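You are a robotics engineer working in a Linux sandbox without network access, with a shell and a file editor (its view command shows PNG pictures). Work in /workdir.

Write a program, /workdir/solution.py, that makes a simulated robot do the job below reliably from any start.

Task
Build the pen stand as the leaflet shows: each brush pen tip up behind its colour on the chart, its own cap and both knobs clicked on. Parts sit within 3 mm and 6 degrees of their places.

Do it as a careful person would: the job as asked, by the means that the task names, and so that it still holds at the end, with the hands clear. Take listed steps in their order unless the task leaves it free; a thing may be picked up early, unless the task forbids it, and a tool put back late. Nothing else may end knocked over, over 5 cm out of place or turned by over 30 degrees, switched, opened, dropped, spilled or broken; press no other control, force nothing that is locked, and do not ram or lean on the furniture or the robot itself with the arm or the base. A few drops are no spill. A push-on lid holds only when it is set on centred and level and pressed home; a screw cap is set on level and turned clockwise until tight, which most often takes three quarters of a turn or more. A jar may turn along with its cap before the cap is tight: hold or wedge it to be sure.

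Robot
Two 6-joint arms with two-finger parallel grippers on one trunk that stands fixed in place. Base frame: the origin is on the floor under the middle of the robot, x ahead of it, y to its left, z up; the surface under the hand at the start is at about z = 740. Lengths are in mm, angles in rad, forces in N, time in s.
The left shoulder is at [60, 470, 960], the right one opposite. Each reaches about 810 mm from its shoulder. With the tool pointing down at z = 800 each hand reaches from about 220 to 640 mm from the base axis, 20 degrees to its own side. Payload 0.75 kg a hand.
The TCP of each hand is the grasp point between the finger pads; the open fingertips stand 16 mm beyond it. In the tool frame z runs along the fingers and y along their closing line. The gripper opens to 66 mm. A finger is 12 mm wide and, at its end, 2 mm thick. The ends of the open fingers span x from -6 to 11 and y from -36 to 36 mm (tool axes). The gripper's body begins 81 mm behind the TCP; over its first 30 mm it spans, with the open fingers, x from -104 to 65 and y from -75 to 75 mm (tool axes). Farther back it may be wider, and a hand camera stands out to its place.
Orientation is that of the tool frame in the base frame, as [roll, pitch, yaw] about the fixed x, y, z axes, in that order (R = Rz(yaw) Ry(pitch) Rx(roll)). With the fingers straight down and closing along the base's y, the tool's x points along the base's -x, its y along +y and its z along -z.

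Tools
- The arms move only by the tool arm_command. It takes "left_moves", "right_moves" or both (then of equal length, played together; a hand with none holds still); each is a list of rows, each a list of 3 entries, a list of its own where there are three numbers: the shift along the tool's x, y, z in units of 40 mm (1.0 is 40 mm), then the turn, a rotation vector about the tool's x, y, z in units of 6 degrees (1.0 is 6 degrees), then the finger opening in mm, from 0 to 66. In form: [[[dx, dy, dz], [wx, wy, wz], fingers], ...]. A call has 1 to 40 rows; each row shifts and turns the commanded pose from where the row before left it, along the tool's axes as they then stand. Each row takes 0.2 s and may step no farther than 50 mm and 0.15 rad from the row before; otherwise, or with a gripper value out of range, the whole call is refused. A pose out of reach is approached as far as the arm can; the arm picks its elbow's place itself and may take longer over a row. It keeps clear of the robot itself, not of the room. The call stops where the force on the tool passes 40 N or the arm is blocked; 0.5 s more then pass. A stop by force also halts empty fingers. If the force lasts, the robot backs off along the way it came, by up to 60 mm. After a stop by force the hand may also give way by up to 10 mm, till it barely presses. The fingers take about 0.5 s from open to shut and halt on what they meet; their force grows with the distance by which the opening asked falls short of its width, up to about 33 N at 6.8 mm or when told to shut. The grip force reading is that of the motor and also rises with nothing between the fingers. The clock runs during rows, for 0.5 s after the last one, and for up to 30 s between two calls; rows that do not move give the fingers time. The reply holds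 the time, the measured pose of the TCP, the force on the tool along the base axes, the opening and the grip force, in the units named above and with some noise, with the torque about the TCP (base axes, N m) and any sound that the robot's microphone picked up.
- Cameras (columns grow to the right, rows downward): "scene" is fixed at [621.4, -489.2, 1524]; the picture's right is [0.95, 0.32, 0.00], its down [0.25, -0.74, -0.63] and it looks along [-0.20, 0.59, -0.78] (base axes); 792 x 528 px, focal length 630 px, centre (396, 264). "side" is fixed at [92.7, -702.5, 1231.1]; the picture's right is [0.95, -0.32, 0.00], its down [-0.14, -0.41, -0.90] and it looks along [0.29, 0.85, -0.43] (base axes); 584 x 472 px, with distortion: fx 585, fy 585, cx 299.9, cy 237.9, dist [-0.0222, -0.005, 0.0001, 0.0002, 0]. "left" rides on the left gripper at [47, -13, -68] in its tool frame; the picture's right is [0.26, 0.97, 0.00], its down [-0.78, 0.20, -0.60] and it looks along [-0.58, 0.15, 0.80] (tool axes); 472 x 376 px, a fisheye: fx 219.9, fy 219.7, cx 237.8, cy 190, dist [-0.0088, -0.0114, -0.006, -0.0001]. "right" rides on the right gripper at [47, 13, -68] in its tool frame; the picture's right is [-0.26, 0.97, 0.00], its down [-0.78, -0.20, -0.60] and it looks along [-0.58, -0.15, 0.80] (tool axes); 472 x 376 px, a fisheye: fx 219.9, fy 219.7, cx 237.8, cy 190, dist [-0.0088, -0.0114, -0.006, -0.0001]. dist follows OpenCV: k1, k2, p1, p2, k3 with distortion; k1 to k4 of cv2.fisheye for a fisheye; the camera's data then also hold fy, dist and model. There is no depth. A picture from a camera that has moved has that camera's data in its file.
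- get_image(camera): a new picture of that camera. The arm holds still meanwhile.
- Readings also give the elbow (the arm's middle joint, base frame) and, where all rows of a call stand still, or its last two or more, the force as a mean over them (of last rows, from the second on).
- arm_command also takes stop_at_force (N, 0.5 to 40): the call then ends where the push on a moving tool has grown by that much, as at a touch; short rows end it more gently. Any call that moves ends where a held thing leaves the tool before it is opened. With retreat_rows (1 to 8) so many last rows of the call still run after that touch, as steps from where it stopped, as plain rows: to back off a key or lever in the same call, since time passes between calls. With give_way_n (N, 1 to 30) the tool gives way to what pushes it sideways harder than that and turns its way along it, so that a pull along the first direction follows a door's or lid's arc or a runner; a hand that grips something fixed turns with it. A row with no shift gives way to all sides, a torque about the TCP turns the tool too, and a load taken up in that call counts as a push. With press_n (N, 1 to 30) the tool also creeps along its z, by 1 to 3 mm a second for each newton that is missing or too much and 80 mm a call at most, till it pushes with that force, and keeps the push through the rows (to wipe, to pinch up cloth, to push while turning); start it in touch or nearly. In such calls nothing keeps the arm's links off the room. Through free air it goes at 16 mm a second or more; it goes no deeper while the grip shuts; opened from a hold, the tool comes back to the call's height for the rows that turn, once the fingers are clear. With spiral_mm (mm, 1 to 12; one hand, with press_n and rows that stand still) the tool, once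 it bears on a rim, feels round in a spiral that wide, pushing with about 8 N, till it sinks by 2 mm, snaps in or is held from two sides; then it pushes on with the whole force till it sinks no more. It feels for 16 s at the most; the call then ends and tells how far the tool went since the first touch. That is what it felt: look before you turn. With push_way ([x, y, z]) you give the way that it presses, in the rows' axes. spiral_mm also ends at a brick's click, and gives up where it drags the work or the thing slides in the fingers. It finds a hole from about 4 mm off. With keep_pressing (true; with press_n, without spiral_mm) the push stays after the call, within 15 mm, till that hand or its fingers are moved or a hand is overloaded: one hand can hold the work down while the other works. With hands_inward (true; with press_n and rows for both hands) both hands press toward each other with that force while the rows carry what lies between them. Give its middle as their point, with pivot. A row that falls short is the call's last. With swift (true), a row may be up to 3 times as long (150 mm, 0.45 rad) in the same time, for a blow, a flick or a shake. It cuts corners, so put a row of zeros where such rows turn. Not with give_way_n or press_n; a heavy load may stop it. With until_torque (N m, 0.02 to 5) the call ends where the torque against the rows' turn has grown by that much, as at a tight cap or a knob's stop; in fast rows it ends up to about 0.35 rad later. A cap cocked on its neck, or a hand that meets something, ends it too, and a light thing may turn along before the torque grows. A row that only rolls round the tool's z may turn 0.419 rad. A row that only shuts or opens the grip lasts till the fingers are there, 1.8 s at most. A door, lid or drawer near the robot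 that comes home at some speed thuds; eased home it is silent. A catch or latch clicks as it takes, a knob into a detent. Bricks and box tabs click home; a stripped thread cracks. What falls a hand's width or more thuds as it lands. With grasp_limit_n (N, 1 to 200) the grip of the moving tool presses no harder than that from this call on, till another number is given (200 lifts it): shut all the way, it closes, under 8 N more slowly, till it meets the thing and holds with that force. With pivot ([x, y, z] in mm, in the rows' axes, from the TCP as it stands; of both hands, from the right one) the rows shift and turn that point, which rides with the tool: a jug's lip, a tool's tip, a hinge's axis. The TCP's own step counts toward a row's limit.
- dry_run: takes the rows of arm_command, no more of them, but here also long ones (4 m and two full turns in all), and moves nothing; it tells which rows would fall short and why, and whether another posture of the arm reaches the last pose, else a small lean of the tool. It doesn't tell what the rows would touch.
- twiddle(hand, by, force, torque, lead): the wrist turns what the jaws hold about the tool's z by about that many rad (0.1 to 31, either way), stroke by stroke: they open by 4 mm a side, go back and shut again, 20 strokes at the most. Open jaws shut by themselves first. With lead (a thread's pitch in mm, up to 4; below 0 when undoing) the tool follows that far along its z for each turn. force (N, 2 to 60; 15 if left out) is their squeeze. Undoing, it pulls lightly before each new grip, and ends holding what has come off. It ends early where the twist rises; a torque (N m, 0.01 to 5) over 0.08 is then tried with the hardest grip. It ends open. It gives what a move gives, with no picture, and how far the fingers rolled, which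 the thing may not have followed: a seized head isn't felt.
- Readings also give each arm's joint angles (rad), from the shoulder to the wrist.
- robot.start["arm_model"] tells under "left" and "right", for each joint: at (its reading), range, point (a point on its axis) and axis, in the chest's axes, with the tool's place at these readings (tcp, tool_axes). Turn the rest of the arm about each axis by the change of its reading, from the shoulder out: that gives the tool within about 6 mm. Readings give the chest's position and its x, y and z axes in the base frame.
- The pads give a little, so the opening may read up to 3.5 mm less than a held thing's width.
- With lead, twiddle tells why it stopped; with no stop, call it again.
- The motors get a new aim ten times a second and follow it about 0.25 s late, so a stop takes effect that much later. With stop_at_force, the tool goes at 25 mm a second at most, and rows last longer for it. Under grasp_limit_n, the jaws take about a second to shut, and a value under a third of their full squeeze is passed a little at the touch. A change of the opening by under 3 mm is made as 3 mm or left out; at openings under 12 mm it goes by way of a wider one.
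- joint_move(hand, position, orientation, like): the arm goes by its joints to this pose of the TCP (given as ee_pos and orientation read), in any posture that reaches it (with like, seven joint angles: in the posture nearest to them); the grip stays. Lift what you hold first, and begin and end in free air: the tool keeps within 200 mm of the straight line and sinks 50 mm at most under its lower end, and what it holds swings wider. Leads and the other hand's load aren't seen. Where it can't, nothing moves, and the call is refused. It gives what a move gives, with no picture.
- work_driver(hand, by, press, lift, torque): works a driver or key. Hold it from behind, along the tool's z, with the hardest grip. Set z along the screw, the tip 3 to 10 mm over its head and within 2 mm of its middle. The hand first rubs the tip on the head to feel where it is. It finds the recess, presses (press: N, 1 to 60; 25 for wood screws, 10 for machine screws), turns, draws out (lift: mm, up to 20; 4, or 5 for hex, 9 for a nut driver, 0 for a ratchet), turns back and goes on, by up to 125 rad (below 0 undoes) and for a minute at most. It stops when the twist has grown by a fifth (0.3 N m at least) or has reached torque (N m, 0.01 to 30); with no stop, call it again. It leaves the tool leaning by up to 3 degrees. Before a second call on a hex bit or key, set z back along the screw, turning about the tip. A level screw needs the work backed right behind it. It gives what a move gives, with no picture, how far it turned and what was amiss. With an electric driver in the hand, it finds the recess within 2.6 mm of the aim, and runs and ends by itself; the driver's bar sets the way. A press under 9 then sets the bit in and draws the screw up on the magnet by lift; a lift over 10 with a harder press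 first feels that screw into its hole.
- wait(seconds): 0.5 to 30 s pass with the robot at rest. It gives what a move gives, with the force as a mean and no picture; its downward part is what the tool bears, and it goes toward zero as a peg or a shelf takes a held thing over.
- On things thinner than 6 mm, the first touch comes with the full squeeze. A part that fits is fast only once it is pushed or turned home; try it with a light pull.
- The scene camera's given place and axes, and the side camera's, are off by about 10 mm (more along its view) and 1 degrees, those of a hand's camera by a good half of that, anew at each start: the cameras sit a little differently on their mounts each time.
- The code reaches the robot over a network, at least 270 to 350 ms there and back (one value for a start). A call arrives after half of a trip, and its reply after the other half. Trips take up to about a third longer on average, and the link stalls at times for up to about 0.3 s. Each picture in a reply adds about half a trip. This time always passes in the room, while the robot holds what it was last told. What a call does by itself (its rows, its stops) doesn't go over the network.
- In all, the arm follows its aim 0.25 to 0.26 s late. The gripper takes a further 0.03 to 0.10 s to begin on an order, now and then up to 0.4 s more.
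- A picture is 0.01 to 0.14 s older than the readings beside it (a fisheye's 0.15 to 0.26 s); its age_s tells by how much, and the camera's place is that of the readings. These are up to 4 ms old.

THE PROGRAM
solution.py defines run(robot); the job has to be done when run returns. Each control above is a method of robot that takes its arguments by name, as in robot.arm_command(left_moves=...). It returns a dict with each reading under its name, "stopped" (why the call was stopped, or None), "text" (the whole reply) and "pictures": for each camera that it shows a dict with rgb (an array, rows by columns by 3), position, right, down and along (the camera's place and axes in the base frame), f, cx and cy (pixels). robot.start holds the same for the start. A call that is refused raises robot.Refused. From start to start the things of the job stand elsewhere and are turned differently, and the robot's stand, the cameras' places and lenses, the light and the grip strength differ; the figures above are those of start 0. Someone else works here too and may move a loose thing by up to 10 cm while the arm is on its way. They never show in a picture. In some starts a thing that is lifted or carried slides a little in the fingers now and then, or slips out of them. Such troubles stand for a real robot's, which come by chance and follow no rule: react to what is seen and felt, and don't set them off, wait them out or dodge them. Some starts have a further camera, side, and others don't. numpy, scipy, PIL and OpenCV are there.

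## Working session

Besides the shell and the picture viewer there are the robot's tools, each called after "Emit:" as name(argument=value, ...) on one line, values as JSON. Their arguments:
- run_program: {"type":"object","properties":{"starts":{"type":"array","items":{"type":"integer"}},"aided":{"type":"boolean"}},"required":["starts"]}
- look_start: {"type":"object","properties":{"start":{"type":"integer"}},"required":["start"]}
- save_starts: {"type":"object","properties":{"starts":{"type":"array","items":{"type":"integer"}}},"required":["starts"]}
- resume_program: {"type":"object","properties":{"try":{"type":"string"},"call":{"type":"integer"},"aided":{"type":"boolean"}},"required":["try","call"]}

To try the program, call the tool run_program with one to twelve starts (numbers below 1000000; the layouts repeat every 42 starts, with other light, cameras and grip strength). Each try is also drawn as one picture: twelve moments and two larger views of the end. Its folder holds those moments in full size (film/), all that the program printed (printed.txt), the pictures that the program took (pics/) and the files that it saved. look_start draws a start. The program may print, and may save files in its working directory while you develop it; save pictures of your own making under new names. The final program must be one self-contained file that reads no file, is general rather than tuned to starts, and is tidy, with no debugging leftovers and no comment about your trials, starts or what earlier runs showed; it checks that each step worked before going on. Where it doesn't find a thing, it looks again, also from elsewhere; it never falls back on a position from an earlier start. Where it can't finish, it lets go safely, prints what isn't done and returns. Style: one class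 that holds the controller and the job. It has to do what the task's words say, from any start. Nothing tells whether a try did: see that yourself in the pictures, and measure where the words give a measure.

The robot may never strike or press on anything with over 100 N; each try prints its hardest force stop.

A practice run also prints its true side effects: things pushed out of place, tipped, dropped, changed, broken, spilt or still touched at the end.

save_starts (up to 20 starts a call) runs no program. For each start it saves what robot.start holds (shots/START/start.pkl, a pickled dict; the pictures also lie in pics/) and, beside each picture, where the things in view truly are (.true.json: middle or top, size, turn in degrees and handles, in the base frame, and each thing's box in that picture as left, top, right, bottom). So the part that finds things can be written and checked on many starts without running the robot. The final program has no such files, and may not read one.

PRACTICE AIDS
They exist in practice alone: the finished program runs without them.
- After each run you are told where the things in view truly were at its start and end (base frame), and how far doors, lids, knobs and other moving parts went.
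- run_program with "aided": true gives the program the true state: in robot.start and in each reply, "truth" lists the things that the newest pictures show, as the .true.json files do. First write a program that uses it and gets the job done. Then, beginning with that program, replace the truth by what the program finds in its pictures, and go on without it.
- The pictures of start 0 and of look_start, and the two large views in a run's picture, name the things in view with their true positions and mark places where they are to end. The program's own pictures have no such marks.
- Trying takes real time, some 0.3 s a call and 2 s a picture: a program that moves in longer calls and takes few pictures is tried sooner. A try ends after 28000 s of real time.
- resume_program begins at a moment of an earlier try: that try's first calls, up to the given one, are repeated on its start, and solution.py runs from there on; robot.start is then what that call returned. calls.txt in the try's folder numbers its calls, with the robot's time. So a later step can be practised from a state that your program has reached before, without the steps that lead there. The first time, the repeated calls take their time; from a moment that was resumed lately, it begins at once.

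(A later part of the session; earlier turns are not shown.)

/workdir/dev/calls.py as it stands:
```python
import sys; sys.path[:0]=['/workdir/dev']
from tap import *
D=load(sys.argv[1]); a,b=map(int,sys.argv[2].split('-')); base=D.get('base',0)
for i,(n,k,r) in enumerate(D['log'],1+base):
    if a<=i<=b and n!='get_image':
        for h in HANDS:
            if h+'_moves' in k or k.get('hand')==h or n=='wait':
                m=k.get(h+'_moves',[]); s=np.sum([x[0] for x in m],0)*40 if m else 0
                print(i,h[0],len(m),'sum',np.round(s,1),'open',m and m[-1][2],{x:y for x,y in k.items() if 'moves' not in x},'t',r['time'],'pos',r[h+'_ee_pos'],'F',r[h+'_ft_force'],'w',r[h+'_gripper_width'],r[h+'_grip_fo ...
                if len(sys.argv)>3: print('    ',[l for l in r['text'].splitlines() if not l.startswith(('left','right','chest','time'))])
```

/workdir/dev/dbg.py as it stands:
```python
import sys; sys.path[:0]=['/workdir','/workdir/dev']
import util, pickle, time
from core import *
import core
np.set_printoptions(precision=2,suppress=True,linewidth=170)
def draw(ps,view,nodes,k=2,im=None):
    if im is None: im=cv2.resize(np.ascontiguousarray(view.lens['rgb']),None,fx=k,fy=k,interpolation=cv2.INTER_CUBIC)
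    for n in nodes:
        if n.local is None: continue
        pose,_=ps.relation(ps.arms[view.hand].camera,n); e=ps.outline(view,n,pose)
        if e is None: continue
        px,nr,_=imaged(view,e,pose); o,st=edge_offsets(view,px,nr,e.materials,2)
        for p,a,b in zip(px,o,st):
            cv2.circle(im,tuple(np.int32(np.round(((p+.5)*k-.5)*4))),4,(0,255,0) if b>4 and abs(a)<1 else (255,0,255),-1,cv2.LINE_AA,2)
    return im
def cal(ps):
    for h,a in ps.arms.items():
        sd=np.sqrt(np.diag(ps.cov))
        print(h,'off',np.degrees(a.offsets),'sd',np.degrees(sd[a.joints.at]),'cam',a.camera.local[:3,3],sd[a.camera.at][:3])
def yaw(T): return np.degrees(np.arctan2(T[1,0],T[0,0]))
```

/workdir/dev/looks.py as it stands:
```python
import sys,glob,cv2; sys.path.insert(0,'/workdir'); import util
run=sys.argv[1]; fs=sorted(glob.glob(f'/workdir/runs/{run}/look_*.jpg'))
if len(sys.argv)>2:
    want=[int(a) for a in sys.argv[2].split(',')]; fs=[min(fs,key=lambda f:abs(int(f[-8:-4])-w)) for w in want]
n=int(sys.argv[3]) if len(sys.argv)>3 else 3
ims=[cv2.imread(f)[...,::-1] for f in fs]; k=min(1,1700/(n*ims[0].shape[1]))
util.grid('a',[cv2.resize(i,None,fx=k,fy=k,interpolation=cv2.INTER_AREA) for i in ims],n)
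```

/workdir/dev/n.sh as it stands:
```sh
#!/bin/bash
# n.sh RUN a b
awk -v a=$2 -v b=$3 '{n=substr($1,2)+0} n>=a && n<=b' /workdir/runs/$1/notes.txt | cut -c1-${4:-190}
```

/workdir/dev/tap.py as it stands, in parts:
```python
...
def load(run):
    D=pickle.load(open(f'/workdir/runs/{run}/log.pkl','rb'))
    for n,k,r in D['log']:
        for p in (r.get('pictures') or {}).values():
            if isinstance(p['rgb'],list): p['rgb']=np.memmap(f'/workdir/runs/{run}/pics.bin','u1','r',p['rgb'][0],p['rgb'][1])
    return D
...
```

```bash
cd /workdir && cat > dev/tr.py <<'E'
import sys; sys.path[:0]=['/workdir/dev']
from tap import *
run,a,b=sys.argv[1],int(sys.argv[2]),int(sys.argv[3]); keys=sys.argv[4:]
D=load(run); last=None
for i,(n,k,r) in enumerate(D['log'],1+D.get('base',0)):
    if a<=i<=b and n=='get_image':
        s=' | '.join(f"{t['name']} {[int(v) for v in t['centre']]} t{t.get('tilt')} y{t.get('turn',t.get('yaw'))}" for t in r.get('truth') or [] if any(t['name'].endswith(x) for x in keys))
        if s!=last: print(i,s)
        last=s
E
python3 dev/tr.py 027_start19 90 160 foot pillar;  python3 dev/calls.py 027_start19 145-153 | cut -c1-220; python3 dev/looks.py 027_start19 146,152,154,157 2
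```

```text
90 pen stand foot [565, 100, 752] t0 y-89.0 | pillar [517, -305, 776] t0 y-81.0 | pillar [575, 38, 816] t1 y-18.0
92 pen stand foot [565, 100, 752] t0 y-89.0 | pillar [517, -305, 776] t0 y-81.0 | pillar [571, 230, 825] t1 y42.0
94 pen stand foot [565, 100, 752] t0 y-89.0 | pillar [517, -305, 776] t0 y-81.0 | pillar [569, 230, 810] t1 y42.0
102 pen stand foot [565, 100, 752] t0 y-89.0 | pillar [517, -305, 776] t0 y-81.0 | pillar [569, 228, 799] t7 y52.0
104 pen stand foot [565, 100, 752] t0 y-89.0 | pillar [517, -305, 776] t0 y-81.0 | pillar [565, 219, 804] t7 y50.0
114 pen stand foot [565, 100, 752] t0 y-89.0 | pillar [517, -305, 776] t0 y-81.0 | pillar [570, 230, 787] t0 y50.0
120 pen stand foot [565, 100, 752] t0 y-89.0 | pillar [517, -305, 776] t0 y-81.0 | pillar [570, 230, 787] t0 y52.0
137 pen stand foot [565, 100, 752] t0 y-89.0 | pillar [514, -306, 819] t0 y-81.0 | pillar [570, 230, 787] t0 y52.0
139 pen stand foot [565, 100, 752] t0 y-89.0 | pillar [575, -27, 821] t1 y-124.0 | pillar [570, 230, 787] t0 y52.0
141 pen stand foot [565, 100, 752] t0 y-89.0 | pillar [575, -30, 805] t0 y-124.0 | pillar [570, 230, 787] t0 y52.0
146 pen stand foot [565, 100, 752] t0 y-89.0 | pillar [577, -29, 787] t2 y-123.0 | pillar [570, 230, 787] t0 y52.0
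152 pen stand foot [568, 101, 752] t0 y-89.0 | pillar [592, -11, 787] t0 y-127.0 | pillar [635, 221, 764] t98 y-139.0
154 pen stand foot [571, 88, 752] t0 y-90.0 | pillar [596, -24, 789] t1 y-95.0 | pillar [640, 212, 764] t99 y-132.0
157 pen stand foot [573, 88, 752] t0 y-90.0 | pillar [598, -54, 773] t90 y178.0 | pillar [640, 210, 764] t99 y-132.0
145 r 2 sum [-0. -0.  0.] open 0.0 {'press_n': 4, 'spiral_mm': 3, 'push_way': [0.4721441145101689, -0.0032202359338770825, 0.8815154934622185]} t 311.1 pos [572.9, -21.1, 793.8] F [-4.8, -4.6, -0.5] w 16.6 26.7 stopped i
147 r 2 sum [3.5 0.6 3.9] open 0.0 {} t 312.9 pos [573.1, -20.8, 793.5] F [1.9, 2.5, 6.4] w 16.6 27.1 
148 r 2 sum [-12.6  -2.5 -12.5] open 0.0 {} t 314.2 pos [572.8, -21.0, 793.7] F [1.0, 1.5, -2.4] w 16.6 27.0 
149 r 4 sum [0. 0. 0.] open 0.0 {'grasp_limit_n': 2} t 315.9 pos [573.1, -20.6, 794.1] F [5.5, 5.3, -2.8] w 17.4 3.4 
150 r 4 sum [0. 0. 0.] open 34.0 {'grasp_limit_n': 200} t 318.2 pos [573.0, -20.7, 794.6] F [2.7, 2.9, -2.7] w 34.4 0.0 
151 r 7 sum [-16.3  -3.4 -60.5] open 34.0 {} t 320.5 pos [563.4, -33.9, 853.1] F [7.0, 6.3, -2.2] w 34.4 0.1 
153 r 3 sum [  4.9   2.5 -56.8] open 66.0 {} t 322.8 pos [536.7, -58.5, 900.0] F [5.6, 5.9, -1.1] w 65.9 0.0 
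```

View /workdir/v/a.png

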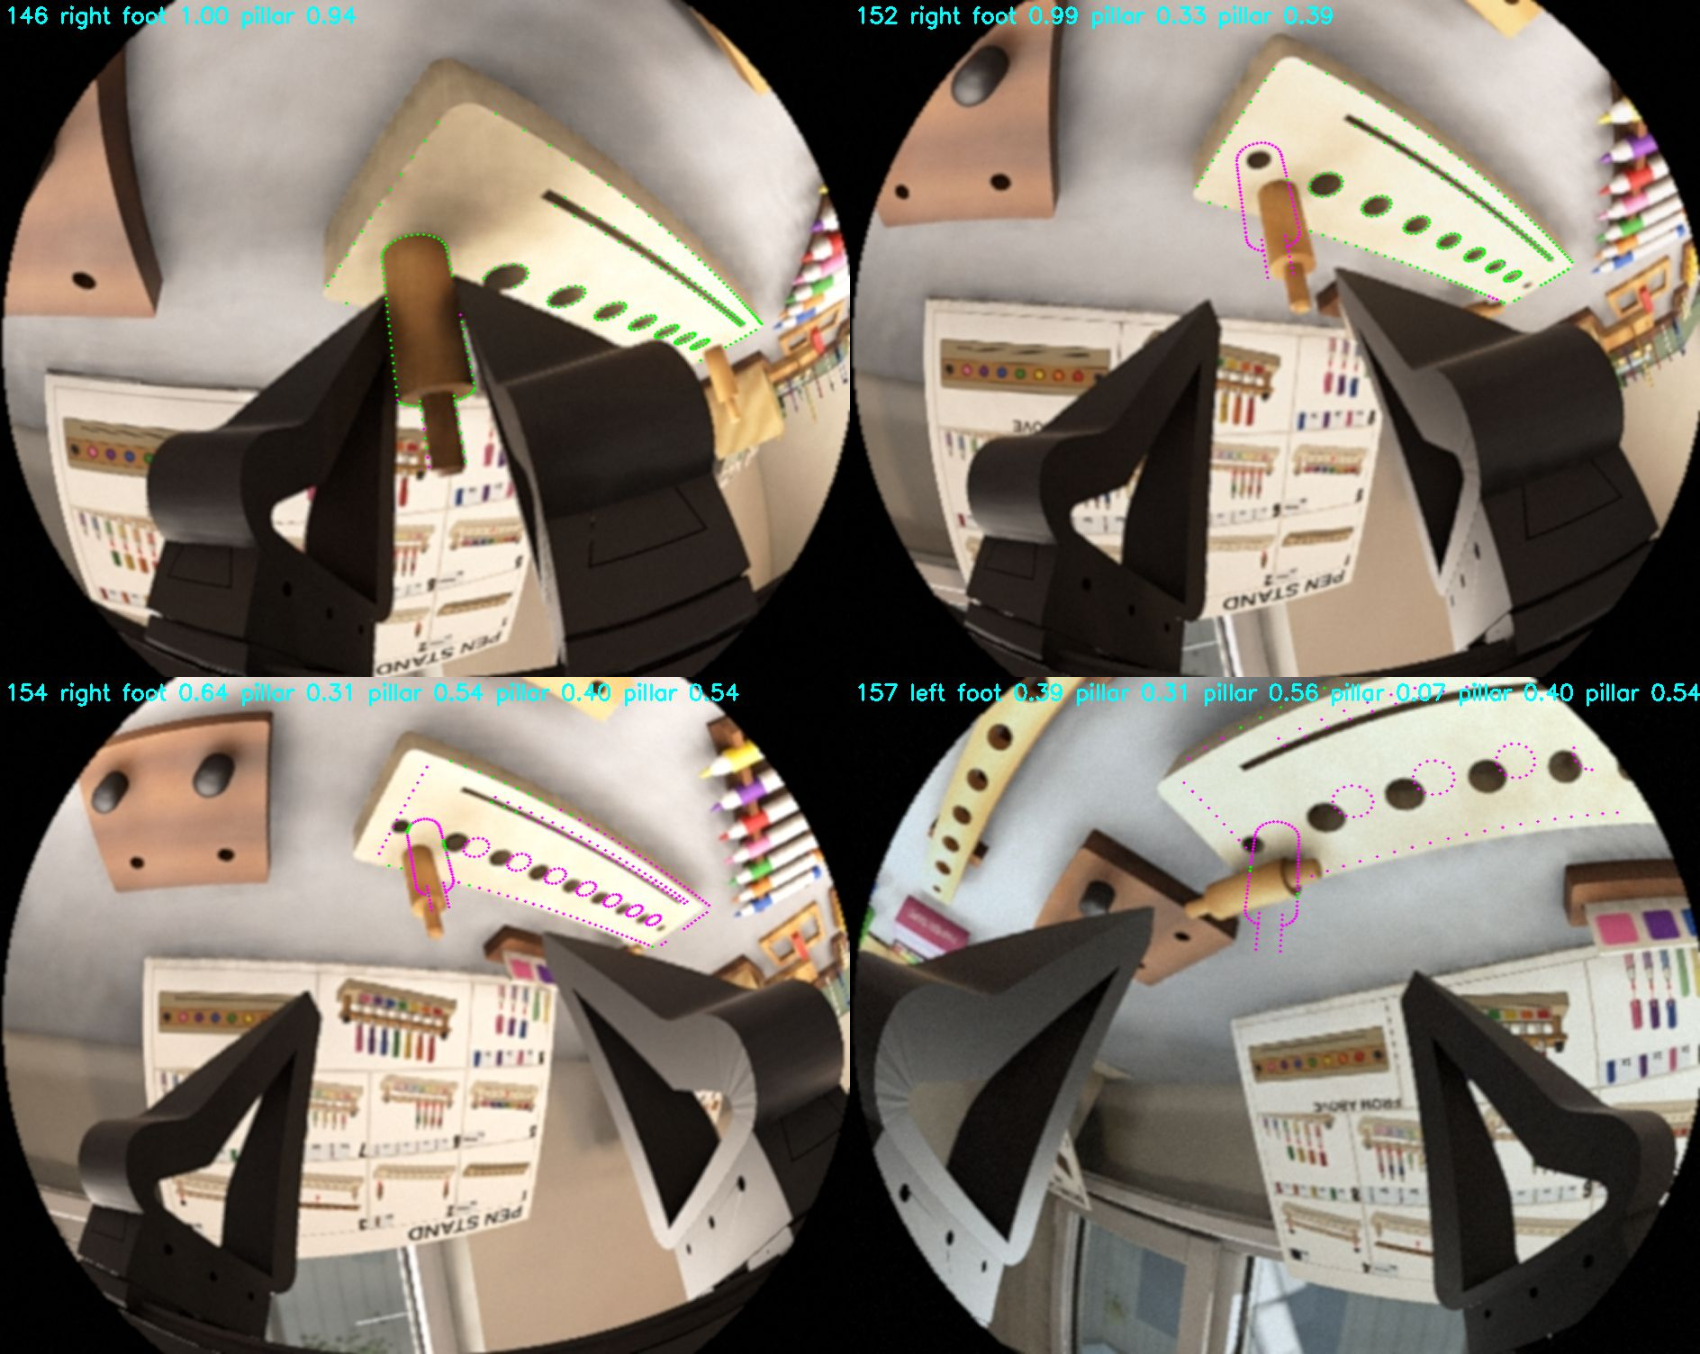

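```bash
cd /workdir && dev/n.sh 027_start3 212 262 165; python3 dev/tr.py 027_start3 200 262 foot pillar deck knob | cut -c1-260 | tail -12
```

```text
[212]   down [-0.7 0.1 1.1 0.7 0.0 -1.3] F [-2.5 1.5 -1.0]
[214]   down [-0.3 -0.9 1.1 0.9 -0.1 -2.0] F [-1.4 2.0 2.0]
[216]   down [15.8 -11.1 34.3 -1.5 -4.4 -2.6] F [1.0 -0.2 -2.5]
[219]    TEXT ['heard: thud']
[221]  seated l knob 0.03 0.71 False true [559, 59, 749] t0 est [505.6 167.6 822.3]
[225]  seated l knob 0.26 0.42 False true [559, 59, 749] t0 est [505.2 167.7 822.3]
[228]  seated r knob 0.34 0.41 False true [559, 59, 749] t0 est [504.9 167.2 822.3]
[231]  look l foot 0.96 deck 0.88 knob 0.19 true [559, 59, 749] t0 est [504.8 167.5 833.2]
[239] push 14 False [14.5 0.2 16.7]
[241] push 22 False [14.8 0.1 16.6]
[242]    TEXT ['stopped in row 9 (left hand): the force on the tool passed its limit at 54 N (the readings']
[243] push 30 False [22.9 -2.5 25.0]
[245]  seated l knob 0.03 0.00 False true [559, 59, 749] t0 est [505.3 167.2 822.3]
[247]  seated l knob 0.24 0.32 False true [559, 59, 749] t0 est [505.5 167.1 822.3]
[250]  seated r knob 0.32 0.40 False true [559, 59, 749] t0 est [505.3 166.8 822.3]
[250] TROUBLE the knob is not where it should be
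[257]  find knob 3 1.11 true [559, 59, 749] t0 est [565.5 59.9 749.1] up -0.00
[257] plan knob take  right grip 15.00 [-0.2 0.0 19.3] lean 14.94 q [7.0 40.0 88.0 14.0 41.0 -48.0] gape 16 cost 1.02
[260]  look r knob 1.0 true [563, -379, 765] t0 est [569.7 -379.6 764.6]
[262]  look r knob 1.0 true [563, -379, 765] t0 est [569.9 -379.4 764.4]
201 pen stand foot [506, 37, 752] t0 y88.0 | pillar [495, -94, 787] t2 y-105.0 | pillar [504, 166, 787] t5 y165.0 | pen deck [500, 35, 809] t2 y-92.0 | pillar knob [502, 166, 831] t12 y58.0 | pillar knob [563, -379, 765] t0 y-60.0
203 pen stand foot [506, 37, 752] t0 y88.0 | pillar [494, -93, 787] t0 y-105.0 | pillar [501, 167, 787] t0 y165.0 | pen deck [497, 37, 808] t0 y-92.0 | pillar knob [501, 166, 833] t11 y57.0 | pillar knob [563, -379, 765] t0 y-60.0
205 pen stand foot [506, 37, 752] t0 y88.0 | pillar [494, -93, 787] t0 y-105.0 | pillar [501, 167, 787] t0 y165.0 | pen deck [497, 37, 808] t0 y-92.0 | pillar knob [501, 165, 835] t12 y57.0 | pillar knob [563, -379, 765] t0 y-60.0
221 pen stand foot [506, 37, 752] t0 y88.0 | pillar [494, -93, 787] t0 y-102.0 | pillar [501, 167, 787] t0 y163.0 | pen deck [497, 37, 808] t0 y-92.0 | pillar knob [559, 59, 749] t0 y-91.0 | pillar knob [563, -379, 765] t0 y-60.0
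245 pen stand foot [506, 37, 752] t0 y88.0 | pillar [494, -93, 787] t0 y-102.0 | pillar [501, 167, 787] t0 y166.0 | pen deck [498, 36, 808] t0 y-92.0 | pillar knob [559, 59, 749] t0 y-91.0 | pillar knob [563, -379, 765] t0 y-60.0
```

```bash
cd /workdir && dev/n.sh 027_start3 172 211 165; python3 dev/calls.py 027_start3 207-220 | cut -c1-150
```

```text
[173]  track r [0.83, 0.78, 0.71, 0.63] [-0.7 0.1 -1.5 0.0 0.0 -0.0] doubt 1.48 w 17.40 true [533, -328, 792] t0 est [539.5 -328.2 790.4]
[173] plan knob put  right grip 0.05 [3.2 -0.1 20.5] lean 0.05 q [60.0 40.0 90.0 -0.0 50.0 15.0] gape 16 cost 0.67
[175]  track r 0.80 0.48 [0.86, 0.81, 0.74, 0.66] [-0.6 0.1 -2.0 0.0 -0.0 -0.0] doubt 1.25 w 17.40 true [280, -68, 766] t1 est [286.2 -66.3 768.1]
[177]  track r 0.80 0.00 [0.83, 0.78, 0.71, 0.63] [-0.4 0.0 -2.3 0.0 -0.0 -0.0] doubt 1.17 w 17.40 true [284, -66, 754] t1 est [288.9 -65.8 755.3]
[178]   down [-0.1 -1.1 1.3 0.0 0.1 -0.2] F [-0.5 -0.2 1.7]
[179]   down [0.2 -0.9 1.0 0.0 -0.0 -0.2] F [-3.6 -7.2 10.5]
[182] plan knob take  left grip 15.00 [-0.2 0.0 19.3] lean 14.98 q [65.0 52.0 67.0 9.0 48.0 -30.0] gape 16 cost 1.10
[185]  look l knob 1.0 true [285, -65, 749] t0 est [289.7 -64.0 748.7]
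[187]  look l knob 1.0 true [285, -65, 749] t0 est [289.5 -64.3 748.6]
[192]  track l [0.71, 0.84] [1.3 0.1 -0.8 0.0 -0.2 0.0] doubt 2.53 w 17.80 true [284, -65, 791] t0 est [288.3 -65.1 789.7]
[192] plan knob put GOAL left grip 14.84 [-1.4 -0.1 20.1] lean 14.85 q [36.0 36.0 82.0 -7.0 48.0 24.0] gape 16 cost 0.85
[194]  track l 0.99 0.95 [0.71, 0.81, 0.74, 0.66] [1.8 0.1 -1.6 0.1 -0.2 0.0] doubt 1.16 w 17.80 true [500, 167, 854] t1 est [505.3 166.9 854.5]
[196]  track l 1.00 0.95 [0.81, 0.8, 0.74, 0.64] [1.8 0.1 -1.6 0.1 -0.2 0.0] doubt 0.93 w 17.80 true [499, 167, 841] t0 est [505.0 167.3 840.9]
[197]   above [-0.6 0.5 -0.6 0.2 0.1 0.0] F [-2.7 1.6 1.9]
[198]   down [-1.6 0.7 9.8 0.1 0.2 0.3] F [1.3 -1.7 2.2]
[199]   down [-0.9 0.3 8.9 -0.0 0.2 0.3] F [-4.0 3.0 6.1]
[200]    TEXT ['the left tool went since the first touch: [2.6, -1.5, -1.7]']
[201]  track l 1.00 0.64 [0.81, 0.78, 0.69] [3.0 0.2 -1.4 0.1 -0.2 0.0] doubt 0.92 w 17.40 true [502, 166, 831] t12 est [508.6 165.6 829.9]
[201]   felt [3.2 -1.7 7.6 -0.4 -0.1 0.9] F [0.0 -0.1 5.8]
[203]  track l 1.00 0.91 [0.75, 0.68, 0.64] [3.5 0.2 -1.8 0.1 -0.2 0.0] doubt 0.89 w 17.40 true [501, 166, 833] t11 est [507.8 165.8 831.2]
[205]  track r 0.67 0.87 [0.73, 0.71] [0.5 0.1 2.2 0.2 -0.2 0.0] doubt 0.63 w 17.40 true [501, 165, 835] t12 est [505.5 165.7 837.8]
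[208]   above [-0.2 0.2 -1.3 0.2 -0.0 -0.4] F [0.0 -0.4 -2.3]
[209]   down [-1.4 -0.0 6.2 -0.0 0.1 -0.5] F [1.0 0.2 2.4]
[210]   down [0.9 -0.8 5.3 -0.1 -0.4 -0.6] F [-4.4 2.4 6.4]
207 l 2 sum [-3.6 -2.7 -3.8] open 0.0 {} t 454.4 pos [500.5, 169.4, 841.1] F [0.0, -0.2, -2.4] w 17.4 32.3 
208 l 2 sum [-0.7  1.  -0.8] open 0.0 {} t 455.7 pos [500.7, 169.4, 841.9] F [0.0, -0.4, -2.3] w 17.4 32.3 
209 l 3 sum [12.5  1.  22.1] open 0.0 {} t 457.1 pos [499.6, 169.2, 834.5] F [1.0, 0.2, 2.4] w 17.4 31.8 
210 l 2 sum [-3.1 -1.   4.3] open 0.0 {} t 458.4 pos [501.7, 168.4, 833.6] F [-4.4, 2.4, 6.4] w 17.4 31.9 
211 l 9 sum [17.5  3.  14.9] open 0.0 {} t 461.1 pos [500.4, 169.2, 828.7] F [1.0, -1.4, 16.2] w 16.6 31.9 
212 l 2 sum [-16.6  -3.1 -19.9] open 0.0 {} t 462.5 pos [500.1, 169.1, 829.4] F [-2.5, 1.5, -1.0] w 16.6 31.6 
213 l 9 sum [28.5  4.4 32.8] open 0.0 {} t 465.2 pos [499.6, 169.3, 828.5] F [0.6, -2.0, 28.5] w 16.6 32.5 
214 l 3 sum [-26.7  -4.1 -33.7] open 0.0 {} t 466.7 pos [500.5, 168.0, 829.5] F [-1.4, 2.0, 2.0] w 16.6 32.5 
215 l 9 sum [35.8  4.6 42.7] open 0.0 {} t 469.4 pos [500.7, 168.6, 828.3] F [2.3, -1.9, 39.6] w 16.6 31.7 
216 l 3 sum [-35.3  -4.2 -43.8] open 0.0 {} t 471.3 pos [515.5, 158.4, 862.3] F [1.0, -0.2, -2.5] w 16.6 32.4 
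217 l 3 sum [-25.8  -3.4 -28.6] open 0.0 {} t 473.0 pos [526.5, 149.8, 899.4] F [1.2, -0.5, -2.2] w 16.6 31.8 
218 l 4 sum [ 0. -0.  0.] open 0.0 {'grasp_limit_n': 2} t 474.7 pos [527.6, 150.3, 900.4] F [1.2, -1.7, -3.1] w 17.4 3.8 
219 l 4 sum [ 0. -0.  0.] open 35.0 {'grasp_limit_n': 200} t 476.5 pos [527.7, 149.5, 901.8] F [3.9, -3.8, -1.3] w 35.5 0.0 
220 l 9 sum [-40.7  -5.9 -94.8] open 35.0 {} t 479.2 pos [519.3, 150.5, 1005.3] F [2.5, -1.8, -1.8] w 35.5 0.0 
```

```bash
cd /workdir && cat > dev/ins.py <<'E'
import sys,glob,re,collections
S=collections.defaultdict(list)
for d in sorted(sum((glob.glob(f'/workdir/runs/{p}*') for p in sys.argv[1:]),[])):
    cur=None
    for l in open(d+'/notes.txt'):
        n=int(l[1:l.index(']')]); w=l.split()
        if w[1]=='plan':
            cur=None
            if ' put ' in l:
                name=l.split('plan ')[1].split(' put')[0].split()[-1]; cur=[d.split('start')[1],n,round(float(l.split('lean ')[1].split()[0])),'']; S[name].append(cur)
        elif cur and w[1] in('above','down','felt'):
            z=float(re.findall(r'-?\d+\.\d',l)[2])
            if w[1]=='above': cur[3]+='|'
            elif w[1]=='felt': cur[3]+=f'>{z:.0f} '; 
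            elif cur[3] and not cur[3].endswith(' '): cur[3]=re.sub(r'-?\d+$','',cur[3])+f'{z:.0f}'
for k,v in S.items():
    v=[c for c in v if c[3]]; bad=[c for c in v if '>' in c[3] or c[3].count('|')>1]
    print(k,len(v),'trouble',len(bad)); print('   ','; '.join(f'{c[0]}@{c[1]} L{c[2]} {c[3]}'.strip() for c in bad))
E
python3 dev/ins.py 026 027_start0 027_start1 027_start2 027_start35 027_start4 027_start9
```

```text
pillar 24 trouble 13
    28@65 L15 |14>13 |0; 28@106 L27 |11>-1; 0@113 L15 |4>0; 15@94 L56 |12>5 |18>-0; 19@90 L27 |13>12 |12>-0; 19@137 L28 |12>0; 19@243 L47 |14>12 |13>12 |14>13 |14>12 |13>11 |14>15; 24@66 L38 |15>10 |12>11 |12>11 |13>11 |12>12 |13>12; 35@88 L37 |4>-0; 35@118 L15 |12>1; 4@64 L38 |8>0; 4@95 L15 |12>-1; 9@65 L57 |13>5 |12>0
deck 8 trouble 1
    4@119 L9 |24>9 |-0
knob 16 trouble 6
    15@178 L15 |9>-0; 15@213 L25 |9>1; 35@234 L16 |11>1; 4@167 L36 |9>9 |-0; 4@207 L0 |9>0; 9@200 L43 |9>9 |-0
chart 8 trouble 0
    
pen 56 trouble 13
    28@317 L53 |12>-1; 28@348 L78 |61>-0; 28@461 L78 |15>11 |18>11 |23>11 |5>1; 0@418 L68 |14>12 |12>-0; 0@457 L60 |12>-1; 15@332 L78 |66>0; 24@493 L61 |11>-1; 35@329 L60 |16>13 |13>13 |-1; 35@417 L69 |5>-1; 35@457 L78 |18>12 |14>11 |13>-1; 35@555 L90 |5>4; 4@304 L53 |65>13 |12>11; 9@441 L68 |12>-0
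cap 56 trouble 3
    3@669 L38 |12>-0; 0@666 L27 |12>0; 24@722 L38 |8>-0
```

```bash
cd /workdir && cat > dev/probe.py <<'E'
def T(robot,tag,keys=('foot','pillar')):
    r=robot.get_image(camera='scene')
    print(tag,' | '.join(f"{[round(v) for v in t['centre']]} t{t.get('tilt')}" for t in r.get('truth') or [] if t['name'].endswith(keys)))
def still(robot,hand,w,n=4,**k):
    r=robot.arm_command(**{hand+'_moves':[[[0,0,0],[0,0,0],w]]*n},**k); print('  w',r[hand+'_gripper_width'],r[hand+'_grip_force'],r.get('heard')); return r
E
cat > solution.py <<'E'
import sys; sys.path[:0]=['/workdir/dev']
from probe import *
def run(robot):
    T(robot,'start'); still(robot,'right',0,grasp_limit_n=2); T(robot,'eased'); robot.wait(seconds=2); T(robot,'eased+2')
    still(robot,'right',34,grasp_limit_n=200); T(robot,'open'); robot.wait(seconds=2); T(robot,'open+2')
E
```

```text
(no output)
```

Emit:
resume_program(try="027_start19", call=148, aided=true)

```text
start 19: the program ran to its end; ended at 327 s after 9 calls; force stops 0; side effects: none; picture: runs/028_start19/film.png
truly, at the start (base frame, mm): pen stand foot middle [565.0, 100.0, 752.0], turned -89.0 degrees; pillar middle [517.0, -305.0, 776.0], turned -81.0 degrees; pillar middle [660.0, -302.0, 776.0], turned -94.0 degrees; pen deck middle [470.0, -129.0, 756.0], turned -85.0 degrees; colour chart middle [677.0, 214.0, 765.0], turned -91.0 degrees; red brush pen middle [412.0, 188.0, 759.0], turned -107.0 degrees; orange brush pen middle [443.0, 292.0, 759.0], turned -107.0 degrees; yellow brush pen middle [391.0, 118.0, 759.0], turned -107.0 degrees; green brush pen middle [433.0, 257.0, 759.0], turned -107.0 degrees; blue brush pen middle [454.0, 325.0, 759.0], turned -107.0 degrees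; purple brush pen middle [401.0, 153.0, 759.0], turned -107.0 degrees; pink brush pen middle [422.0, 222.0, 759.0], turned -107.0 degrees; pillar knob middle [571.0, -143.0, 765.0], turned -78.0 degrees; pillar knob middle [584.0, -201.0, 765.0], turned -78.0 degrees; red brush pen cap middle [379.0, -85.0, 758.0], turned 162.0 degrees; orange brush pen cap middle [359.0, -204.0, 768.0], turned -91.0 degrees
truly, at the end (base frame, mm): pen stand foot middle [565.0, 100.0, 752.0], turned -89.0 degrees; pillar middle [576.0, -30.0, 787.0], turned -130.0 degrees; pillar middle [570.0, 230.0, 787.0], turned 58.0 degrees; pen deck middle [470.0, -129.0, 756.0], turned -85.0 degrees; colour chart middle [677.0, 214.0, 765.0], turned -91.0 degrees; red brush pen middle [412.0, 188.0, 759.0], turned -107.0 degrees; orange brush pen middle [443.0, 292.0, 759.0], turned -107.0 degrees; yellow brush pen middle [391.0, 118.0, 759.0], turned -107.0 degrees; green brush pen middle [433.0, 257.0, 759.0], turned -107.0 degrees; blue brush pen middle [454.0, 325.0, 759.0], turned -107.0 degrees; purple brush pen middle [401.0, 153.0, 759.0], turned -107.0 degrees; pink brush pen middle [422.0, 222.0, 759.0], turned -107.0 degrees; pillar knob middle [571.0, -143.0, 765.0], turned -78.0 degrees; pillar knob middle [584.0, -201.0, 765.0], turned -78.0 degrees; red brush pen cap middle [379.0, -85.0, 758.0], turned 162.0 degrees; orange brush pen cap middle [359.0, -204.0, 768.0], turned -91.0 degrees
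start [565, 100, 752] t0 | [577, -29, 787] t2 | [570, 230, 787] t0
  w 17.4 3.7 None
eased [565, 100, 752] t0 | [577, -29, 787] t4 | [570, 230, 787] t0
eased+2 [565, 100, 752] t0 | [577, -29, 788] t4 | [570, 230, 787] t0
  w 34.4 0.0 None
open [565, 100, 752] t0 | [576, -30, 787] t0 | [570, 230, 787] t0
open+2 [565, 100, 752] t0 | [576, -30, 787] t0 | [570, 230, 787] t0
```

```bash
cd /workdir && cat > solution.py <<'E'
import sys; sys.path[:0]=['/workdir/dev']
from probe import *
def run(robot):
    for k in range(4): T(robot,'t%d'%k); robot.get_image(camera='right'); robot.wait(seconds=0.5)
E
```

```text
(no output)
```

Emit:
resume_program(try="027_start19", call=150, aided=true)

```text
start 19: the program ran to its end; ended at 328 s after 12 calls; force stops 0; side effects: none; picture: runs/029_start19/film.png
truly, at the start (base frame, mm): pen stand foot middle [565.0, 100.0, 752.0], turned -89.0 degrees; pillar middle [517.0, -305.0, 776.0], turned -81.0 degrees; pillar middle [660.0, -302.0, 776.0], turned -94.0 degrees; pen deck middle [470.0, -129.0, 756.0], turned -85.0 degrees; colour chart middle [677.0, 214.0, 765.0], turned -91.0 degrees; red brush pen middle [412.0, 188.0, 759.0], turned -107.0 degrees; orange brush pen middle [443.0, 292.0, 759.0], turned -107.0 degrees; yellow brush pen middle [391.0, 118.0, 759.0], turned -107.0 degrees; green brush pen middle [433.0, 257.0, 759.0], turned -107.0 degrees; blue brush pen middle [454.0, 325.0, 759.0], turned -107.0 degrees; purple brush pen middle [401.0, 153.0, 759.0], turned -107.0 degrees; pink brush pen middle [422.0, 222.0, 759.0], turned -107.0 degrees; pillar knob middle [571.0, -143.0, 765.0], turned -78.0 degrees; pillar knob middle [584.0, -201.0, 765.0], turned -78.0 degrees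; red brush pen cap middle [379.0, -85.0, 758.0], turned 162.0 degrees; orange brush pen cap middle [359.0, -204.0, 768.0], turned -91.0 degrees
truly, at the end (base frame, mm): pen stand foot middle [574.0, 99.0, 752.0], turned -89.0 degrees; pillar middle [598.0, 10.0, 773.0], turned -179.0 degrees; pillar middle [641.0, 215.0, 764.0], turned -136.0 degrees; pen deck middle [470.0, -129.0, 756.0], turned -85.0 degrees; colour chart middle [678.0, 214.0, 765.0], turned -91.0 degrees; red brush pen middle [412.0, 188.0, 759.0], turned -107.0 degrees; orange brush pen middle [443.0, 292.0, 759.0], turned -107.0 degrees; yellow brush pen middle [391.0, 118.0, 759.0], turned -107.0 degrees; green brush pen middle [433.0, 257.0, 759.0], turned -107.0 degrees; blue brush pen middle [454.0, 325.0, 759.0], turned -107.0 degrees; purple brush pen middle [401.0, 153.0, 759.0], turned -107.0 degrees; pink brush pen middle [422.0, 222.0, 759.0], turned -107.0 degrees; pillar knob middle [571.0, -143.0, 765.0], turned -78.0 degrees; pillar knob middle [584.0, -201.0, 765.0], turned -78.0 degrees; red brush pen cap middle [379.0, -85.0, 758.0], turned 162.0 degrees; orange brush pen cap middle [359.0, -204.0, 768.0], turned -91.0 degrees
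t0 [566, 101, 752] t0 | [590, -11, 787] t0 | [633, 222, 764] t98
t1 [568, 101, 752] t0 | [592, -10, 787] t0 | [635, 221, 764] t98
t2 [571, 96, 752] t0 | [596, -17, 794] t2 | [640, 216, 764] t98
t3 [574, 99, 752] t0 | [598, 4, 784] t66 | [641, 215, 764] t99
```

```bash
cd /workdir && grep -H "plan pillar put" runs/02[67]*/notes.txt | grep -v 027_start3/ | sed 's/runs.02._start//; s/.notes.txt:/@/; s/plan pillar put//; s/ q \[.*//' | awk '{printf "%s; ", $0} END{print ""}'; dev/n.sh 027_start24 66 136 150 | grep -E "track|felt|TEXT|above" | cut -c1-150
```

```text
28@[65]  GOAL left grip 14.86 [1.3 -0.3 39.3] lean 15.00; 28@[106]  GOAL right grip 27.20 [0.5 0.1 39.2] lean 27.05; 3@[64]   right grip 14.79 [0.8 0.0 39.9] lean 15.09; 3@[92]  GOAL left grip 26.98 [2.0 -0.1 40.0] lean 26.67; 3@[120]  GOAL right grip 0.22 [2.8 0.1 39.6] lean 0.48; 0@[65]   right grip 27.19 [0.5 0.1 40.3] lean 27.22; 0@[89]  GOAL left grip 15.44 [0.9 -0.2 39.1] lean 15.36; 0@[113]  GOAL right grip 15.12 [1.6 0.1 38.7] lean 15.17; 15@[68]  GOAL left grip 49.16 [-0.4 -0.3 37.8] lean 49.11; 15@[94]  GOAL right grip 56.13 [-7.6 -0.1 52.8] lean 56.02; 19@[66]   right grip 38.29 [-4.4 0.2 44.7] lean 38.19; 19@[90]  GOAL left grip 26.91 [1.5 -0.2 41.6] lean 26.82; 19@[137]  GOAL right grip 27.63 [0.2 0.0 39.1] lean 27.52; 19@[243]  GOAL right grip 47.17 [-7.9 -0.1 49.7] lean 47.07; 24@[66]  GOAL left grip 38.34 [-0.9 -0.2 38.4] lean 38.35; 24@[137]  GOAL left grip 55.01 [1.2 0.3 29.0] lean 55.02; 24@[166]  GOAL right grip 27.31 [1.7 0.2 41.2] lean 27.36; 35@[64]   right grip 37.97 [0.5 0.2 40.6] lean 37.88; 35@[88]  GOAL left grip 37.27 [-0.4 -0.3 38.7] lean 37.21; 35@[118]  GOAL right grip 14.99 [1.6 0.3 37.3] lean 14.92; 4@[64]  GOAL right grip 38.09 [-0.3 0.2 41.4] lean 38.25; 4@[95]  GOAL right grip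 14.86 [-2.3 -0.3 38.5] lean 14.90; 9@[65]  GOAL left grip 56.84 [-6.2 -0.2 50.1] lean 56.75; 9@[141]  GOAL right grip 72.82 [-9.0 0.0 68.1] lean 72.75; 9@[145]  GOAL right grip 72.82 [-9.0 0.0 68.1] lean 72.91; 
[66]  track l [0.81, 0.74, 0.65] [0.2 0.2 2.3 0.1 0.3 0.0] doubt 1.07 w 16.40 true [640, 86, 818] t0 est [639.9 90.1 818.8]
[68]  track l 1.00 [0.8, 0.76, 0.68] [0.0 0.2 2.4 0.0 0.7 0.0] doubt 0.61 w 16.40 true [574, 218, 820] t1 est [574.7 222.4 821.0]
[70]  track l 1.00 [0.78, 0.75, 0.68] [-0.0 0.2 2.4 -0.0 0.9 0.0] doubt 0.55 w 16.40 true [577, 218, 808] t1 est [577.4 222.6 809.3]
[75]   above [0.2 -0.6 0.2 -0.1 -0.1 -0.2] F [2.4 -2.3 -2.7]
[77]    TEXT ['the left tool went since the first touch: [4.6, 2.7, -3.3]']
[78]  track l 0.89 [] [-0.0 0.2 2.4 -0.0 0.9 0.0] doubt 2.27 w 16.40 true [588, 222, 799] t17 est [585.3 225.5 797.5]
[78]   felt [7.5 0.9 9.6 0.3 -0.6 -3.2] F [-0.6 0.8 6.2]
[81]  track l 1.00 [0.71, 0.63] [-9.1 0.2 6.5 0.2 20.2 -0.0] doubt 1.01 w 16.40 true [577, 217, 802] t17 est [577.4 221.3 802.3]
[83]  track r 1.00 [0.98] [-8.7 0.3 6.3 0.3 19.0 -0.0] doubt 0.66 w 16.40 true [578, 217, 804] t17 est [577.4 220.7 804.3]
[85]   above [-6.0 -6.4 -3.1 -0.8 0.3 0.9] F [3.2 -4.2 -3.2]
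[87]    TEXT ['the left tool went since the first touch: [0.7, -2.4, -1.6]']
[88]  track l 0.99 [] [-8.7 0.3 6.3 0.3 19.0 -0.0] doubt 2.26 w 16.40 true [576, 212, 800] t1 est [575.1 216.2 799.0]
[88]   felt [-2.6 -8.5 11.1 0.1 -0.3 -0.4] F [-0.5 0.2 6.6]
[90]  track l 1.00 [0.6] [-10.4 0.2 8.9 0.3 23.5 -0.0] doubt 1.09 w 16.40 true [575, 220, 805] t2 est [573.7 223.7 805.7]
[92]  track r 1.00 [0.82, 0.8, 0.71, 0.65] [-9.1 0.3 8.3 0.4 20.8 -0.0] doubt 0.63 w 16.40 true [575, 220, 805] t2 est [573.6 223.5 805.9]
[98]   above [0.6 0.2 -0.2 -0.1 0.1 0.0] F [-4.2 3.7 2.3]
[101]    TEXT ['the left tool went since the first touch: [-2.2, -2.1, -1.7]']
[102]  track l 0.93 [] [-11.4 -0.3 9.1 0.4 20.8 -0.0] doubt 2.22 w 16.40 true [579, 219, 800] t6 est [577.2 221.6 799.0]
[102]   felt [-0.2 -3.7 11.1 -0.7 -0.8 -0.1] F [-0.6 0.7 6.5]
[104]  track l 0.97 [] [-11.4 -0.3 9.1 0.4 20.8 -0.0] doubt 3.18 w 16.40 true [576, 218, 800] t6 est [574.3 221.0 799.5]
[106]  track r 0.98 [0.98] [-6.7 -0.3 9.3 0.4 15.1 -0.1] doubt 0.69 w 16.40 true [576, 218, 800] t6 est [574.9 221.5 801.5]
[110]   above [-0.8 0.3 -1.4 0.2 -0.0 -0.2] F [4.7 -3.8 -4.1]
[113]    TEXT ['the left tool went since the first touch: [-1.5, 0.7, -2.0]']
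[114]  track l 0.86 [] [-4.4 0.2 8.7 0.4 15.1 -0.1] doubt 2.19 w 16.40 true [578, 221, 800] t6 est [577.8 224.8 798.9]
[114]   felt [-0.1 0.4 11.0 1.0 -0.2 2.6] F [-0.3 1.1 6.3]
[116]  track l 0.99 [] [-4.4 0.2 8.7 0.4 15.1 -0.1] doubt 3.12 w 16.40 true [565, 202, 803] t4 est [564.9 206.6 802.5]
[118]  track r 1.00 [0.98] [-7.5 0.2 11.4 0.5 19.3 -0.1] doubt 0.72 w 16.40 true [565, 202, 804] t4 est [563.9 206.3 804.4]
[119]   above [-14.6 -24.6 -3.5 -0.8 0.5 -2.7] F [-1.2 -0.2 4.1]
[121]    TEXT ['the left tool went since the first touch: [1.4, -0.4, -0.6]']
[122]  track l 0.99 [] [-6.9 -2.2 11.1 0.5 19.3 -0.1] doubt 2.17 w 16.40 true [568, 197, 800] t1 est [568.1 199.0 799.8]
[122]   felt [-9.5 -26.3 12.0 -0.5 -0.6 -1.0] F [-0.7 -0.0 6.5]
[124]  track l 1.00 [] [-6.9 -2.2 11.1 0.5 19.3 -0.1] doubt 3.07 w 16.40 true [565, 198, 804] t1 est [565.1 199.9 804.1]
[126]  track r 1.00 [0.76, 0.7, 0.68] [-8.9 -2.3 13.0 0.3 17.0 -0.0] doubt 0.63 w 16.40 true [565, 198, 805] t1 est [561.3 198.0 805.6]
[132]   above [-0.5 -0.2 0.1 -0.1 0.1 0.1] F [-3.1 2.3 1.3]
[135]    TEXT ['the left tool went since the first touch: [0.4, -1.2, -1.0]']
[136]  track l 0.91 [] [-10.1 -0.1 13.3 0.3 17.0 -0.0] doubt 2.12 w 16.40 true [584, 220, 800] t1 est [579.1 222.0 799.9]
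[136]   felt [1.6 -2.8 12.1 0.2 -0.4 0.5] F [-0.6 0.5 6.5]
```

```bash
cd /workdir && dev/n.sh 027_start4 300 382 165 | grep -v down; python3 dev/tr.py 027_start4 300 382 foot "yellow brush pen" | cut -c1-200; python3 dev/looks.py 027_start4 319,321,337,362 2
```

```text
[300]  look l orange pen 0.85 true [305, 239, 759] t90 est [306.1 237.7 757.9]
[304]  track l [0.89] [-0.2 0.2 1.6 -0.1 -0.1 -0.0] doubt 1.41 w 12.20 true [304, 242, 790] t90 est [305.1 241.4 788.9]
[304] plan orange pen put GOAL left grip 52.92 [-7.0 -0.3 82.0] lean 53.13 q [62.0 49.0 73.0 -65.0 53.0 105.0] gape 16 cost 1.66
[306]  track l 0.00 0.75 [0.78, 0.72, 0.65] [-0.1 0.1 1.6 -0.2 -0.0 -0.0] doubt 0.61 w 12.20 true [468, 24, 901] t0 est [470.9 21.8 901.0]
[308]  track l 0.00 0.75 [0.83, 0.77, 0.72, 0.62] [0.0 0.1 1.6 -0.2 0.0 -0.0] doubt 0.52 w 12.20 true [468, 25, 886] t0 est [470.5 22.6 886.3]
[313]   above [0.6 0.0 -0.1 -0.4 -0.2 0.2] F [2.1 -4.9 0.2]
[315]    TEXT ['the left tool went since the first touch: [4.3, 0.1, -1.7]']
[316]  track l 0.80 0.64 [0.87, 0.79, 0.75] [-6.9 0.9 3.3 0.5 5.6 -0.0] doubt 0.76 w 12.60 true [473, 24, 832] t5 est [475.4 21.4 832.1]
[316]   felt [-3.6 -1.7 12.7 0.2 5.5 1.2] F [0.3 0.7 5.4]
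[319]  track l 0.79 0.32 [] [-3.1 2.3 3.3 0.5 5.6 -0.0] doubt 4.14 w 12.60 true [467, 23, 838] t1 est [473.2 21.7 838.6]
[321]  track r 0.63 0.34 [0.79, 0.76, 0.69] [-6.3 2.5 2.3 0.7 5.3 -0.0] doubt 1.06 w 12.60 true [467, 23, 839] t0 est [469.3 22.1 838.2]
[328]   above [-1.6 -0.5 -0.6 0.2 0.2 -0.2] F [-1.8 5.0 0.8]
[332]    TEXT ['the left tool went since the first touch: [-0.6, 0.6, -1.1]']
[333]  track l 0.85 0.36 [] [-6.3 2.5 2.3 0.7 5.3 -0.0] doubt 3.85 w 12.60 true [468, 24, 833] t2 est [471.4 23.0 830.7]
[333]   felt [-0.1 -0.9 11.0 -0.2 -0.8 1.6] F [-0.4 2.3 6.2]
[335]  track l 0.83 0.32 [0.76, 0.69] [-10.6 0.5 5.3 -0.2 9.5 0.0] doubt 1.01 w 12.60 true [466, 26, 836] t2 est [469.4 24.4 836.5]
[337] TROUBLE the foot is not where it should be
[349]  track l 0.00 0.00 [0.8] [0.7 0.3 3.9 -0.2 1.7 0.1] doubt 1.58 w 12.60 true [303, 237, 779] t82 est [304.7 236.6 776.5]
[350] plan yellow pen take  left grip 68.00 [-11.1 -0.0 76.8] lean 22.70 q [48.0 53.0 65.0 20.0 76.0 -130.0] gape 16 cost 1.82
[352]  look l yellow pen 0.9 true [337, 63, 759] t90 est [336.0 61.0 758.4]
[354]  look l yellow pen 0.94 true [337, 63, 759] t90 est [336.3 61.1 759.0]
[362]  track l [0.87, 0.83, 0.74, 0.67] [-0.2 -0.1 -0.6 0.1 0.3 -0.0] doubt 1.62 w 12.60 true [339, 60, 792] t90 est [337.5 58.1 791.8]
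[362] plan yellow pen put GOAL left grip 68.33 [-11.4 0.2 77.4] lean 68.56 q [66.0 58.0 65.0 -82.0 62.0 -62.0] gape 16 cost 4.41
[362] TROUBLE no free way for the left hand
[363] plan yellow pen put GOAL left grip 68.33 [-11.4 0.2 77.4] lean 68.58 q [67.0 71.0 38.0 -71.0 79.0 -73.0] gape 16 cost 7.97
[363] TROUBLE no free way for the left hand
[364] plan yellow pen put GOAL left grip 68.33 [-11.4 0.2 77.4] lean 68.58 q [67.0 71.0 38.0 -71.0 79.0 -73.0] gape 16 cost 12.97
[364] TROUBLE no free way for the left hand
[365] plan yellow pen put GOAL left grip 68.33 [-11.4 0.2 77.4] lean 68.58 q [67.0 71.0 38.0 -71.0 79.0 -73.0] gape 16 cost 17.97
[365] TROUBLE no free way for the left hand
[366] plan yellow pen put GOAL left grip 68.33 [-11.4 0.2 77.4] lean 68.56 q [66.0 58.0 65.0 -82.0 62.0 -62.0] gape 16 cost 19.99
[366] TROUBLE no free way for the left hand
[368] plan yellow pen put GOAL left grip 68.33 [-11.4 0.2 77.4] lean 68.56 q [66.0 58.0 65.0 -82.0 62.0 -62.0] gape 16 cost 25.93
[368] TROUBLE no free way for the left hand
[370] plan yellow pen put GOAL left grip 68.33 [-11.4 0.2 77.4] lean 68.58 q [67.0 71.0 38.0 -71.0 79.0 -73.0] gape 16 cost 29.91
[370] TROUBLE no free way for the left hand
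[371] plan yellow pen put GOAL left grip 68.33 [-11.4 0.2 77.4] lean 68.58 q [67.0 71.0 38.0 -71.0 79.0 -73.0] gape 16 cost 34.91
[371] TROUBLE no free way for the left hand
[372] plan yellow pen put GOAL left grip 68.33 [-11.4 0.2 77.4] lean 68.58 q [67.0 71.0 38.0 -71.0 79.0 -73.0] gape 16 cost 39.91
[372] TROUBLE no free way for the left hand
[374] plan green pen take  left grip 53.00 [-7.3 0.0 83.6] lean 37.40 q [32.0 43.0 92.0 25.0 76.0 29.0] gape 16 cost 1.26
[374] TROUBLE no free way for the left hand
[375]    TEXT ['heard: thud, thud']
[375] plan green pen take  left grip 53.00 [-10.3 -0.0 79.6] lean 37.40 q [33.0 42.0 93.0 25.0 75.0 -151.0] gape 16 cost 1.89
[376]    TEXT ['heard: thud', 'stopped in row 9 (left hand): the force on the tool passed its limit at 54 N (the readings']
[376] TROUBLE the left hand was stopped in row 9 (left hand): the force on the tool passed its limit at 54 N (the readings are from after the stop); the commanded po
[378] plan green pen take  left grip 68.00 [-9.3 0.0 81.4] lean 26.76 q [32.0 32.0 111.0 34.0 51.0 14.0] gape 16 cost 4.26
[380]  look l green pen None true [311, 228, 759] t90 est [313.6 200.5 758.0]
[382]  look l green pen 0.0 true [311, 228, 759] t90 est [313.6 200.5 758.0]
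[382] TROUBLE the green pen is not where it should be
300 pen stand foot [469, -38, 752] t0 y-86.0 | yellow brush pen [337, 62, 759] t90 y-80.0
304 pen stand foot [469, -38, 752] t0 y-86.0 | yellow brush pen [337, 63, 759] t90 y-80.0
362 pen stand foot [469, -38, 752] t0 y-86.0 | yellow brush pen [339, 60, 792] t90 y-79.0
380 pen stand foot [469, -38, 752] t0 y-86.0 | yellow brush pen [170, 156, 53] t90 y132.0
```

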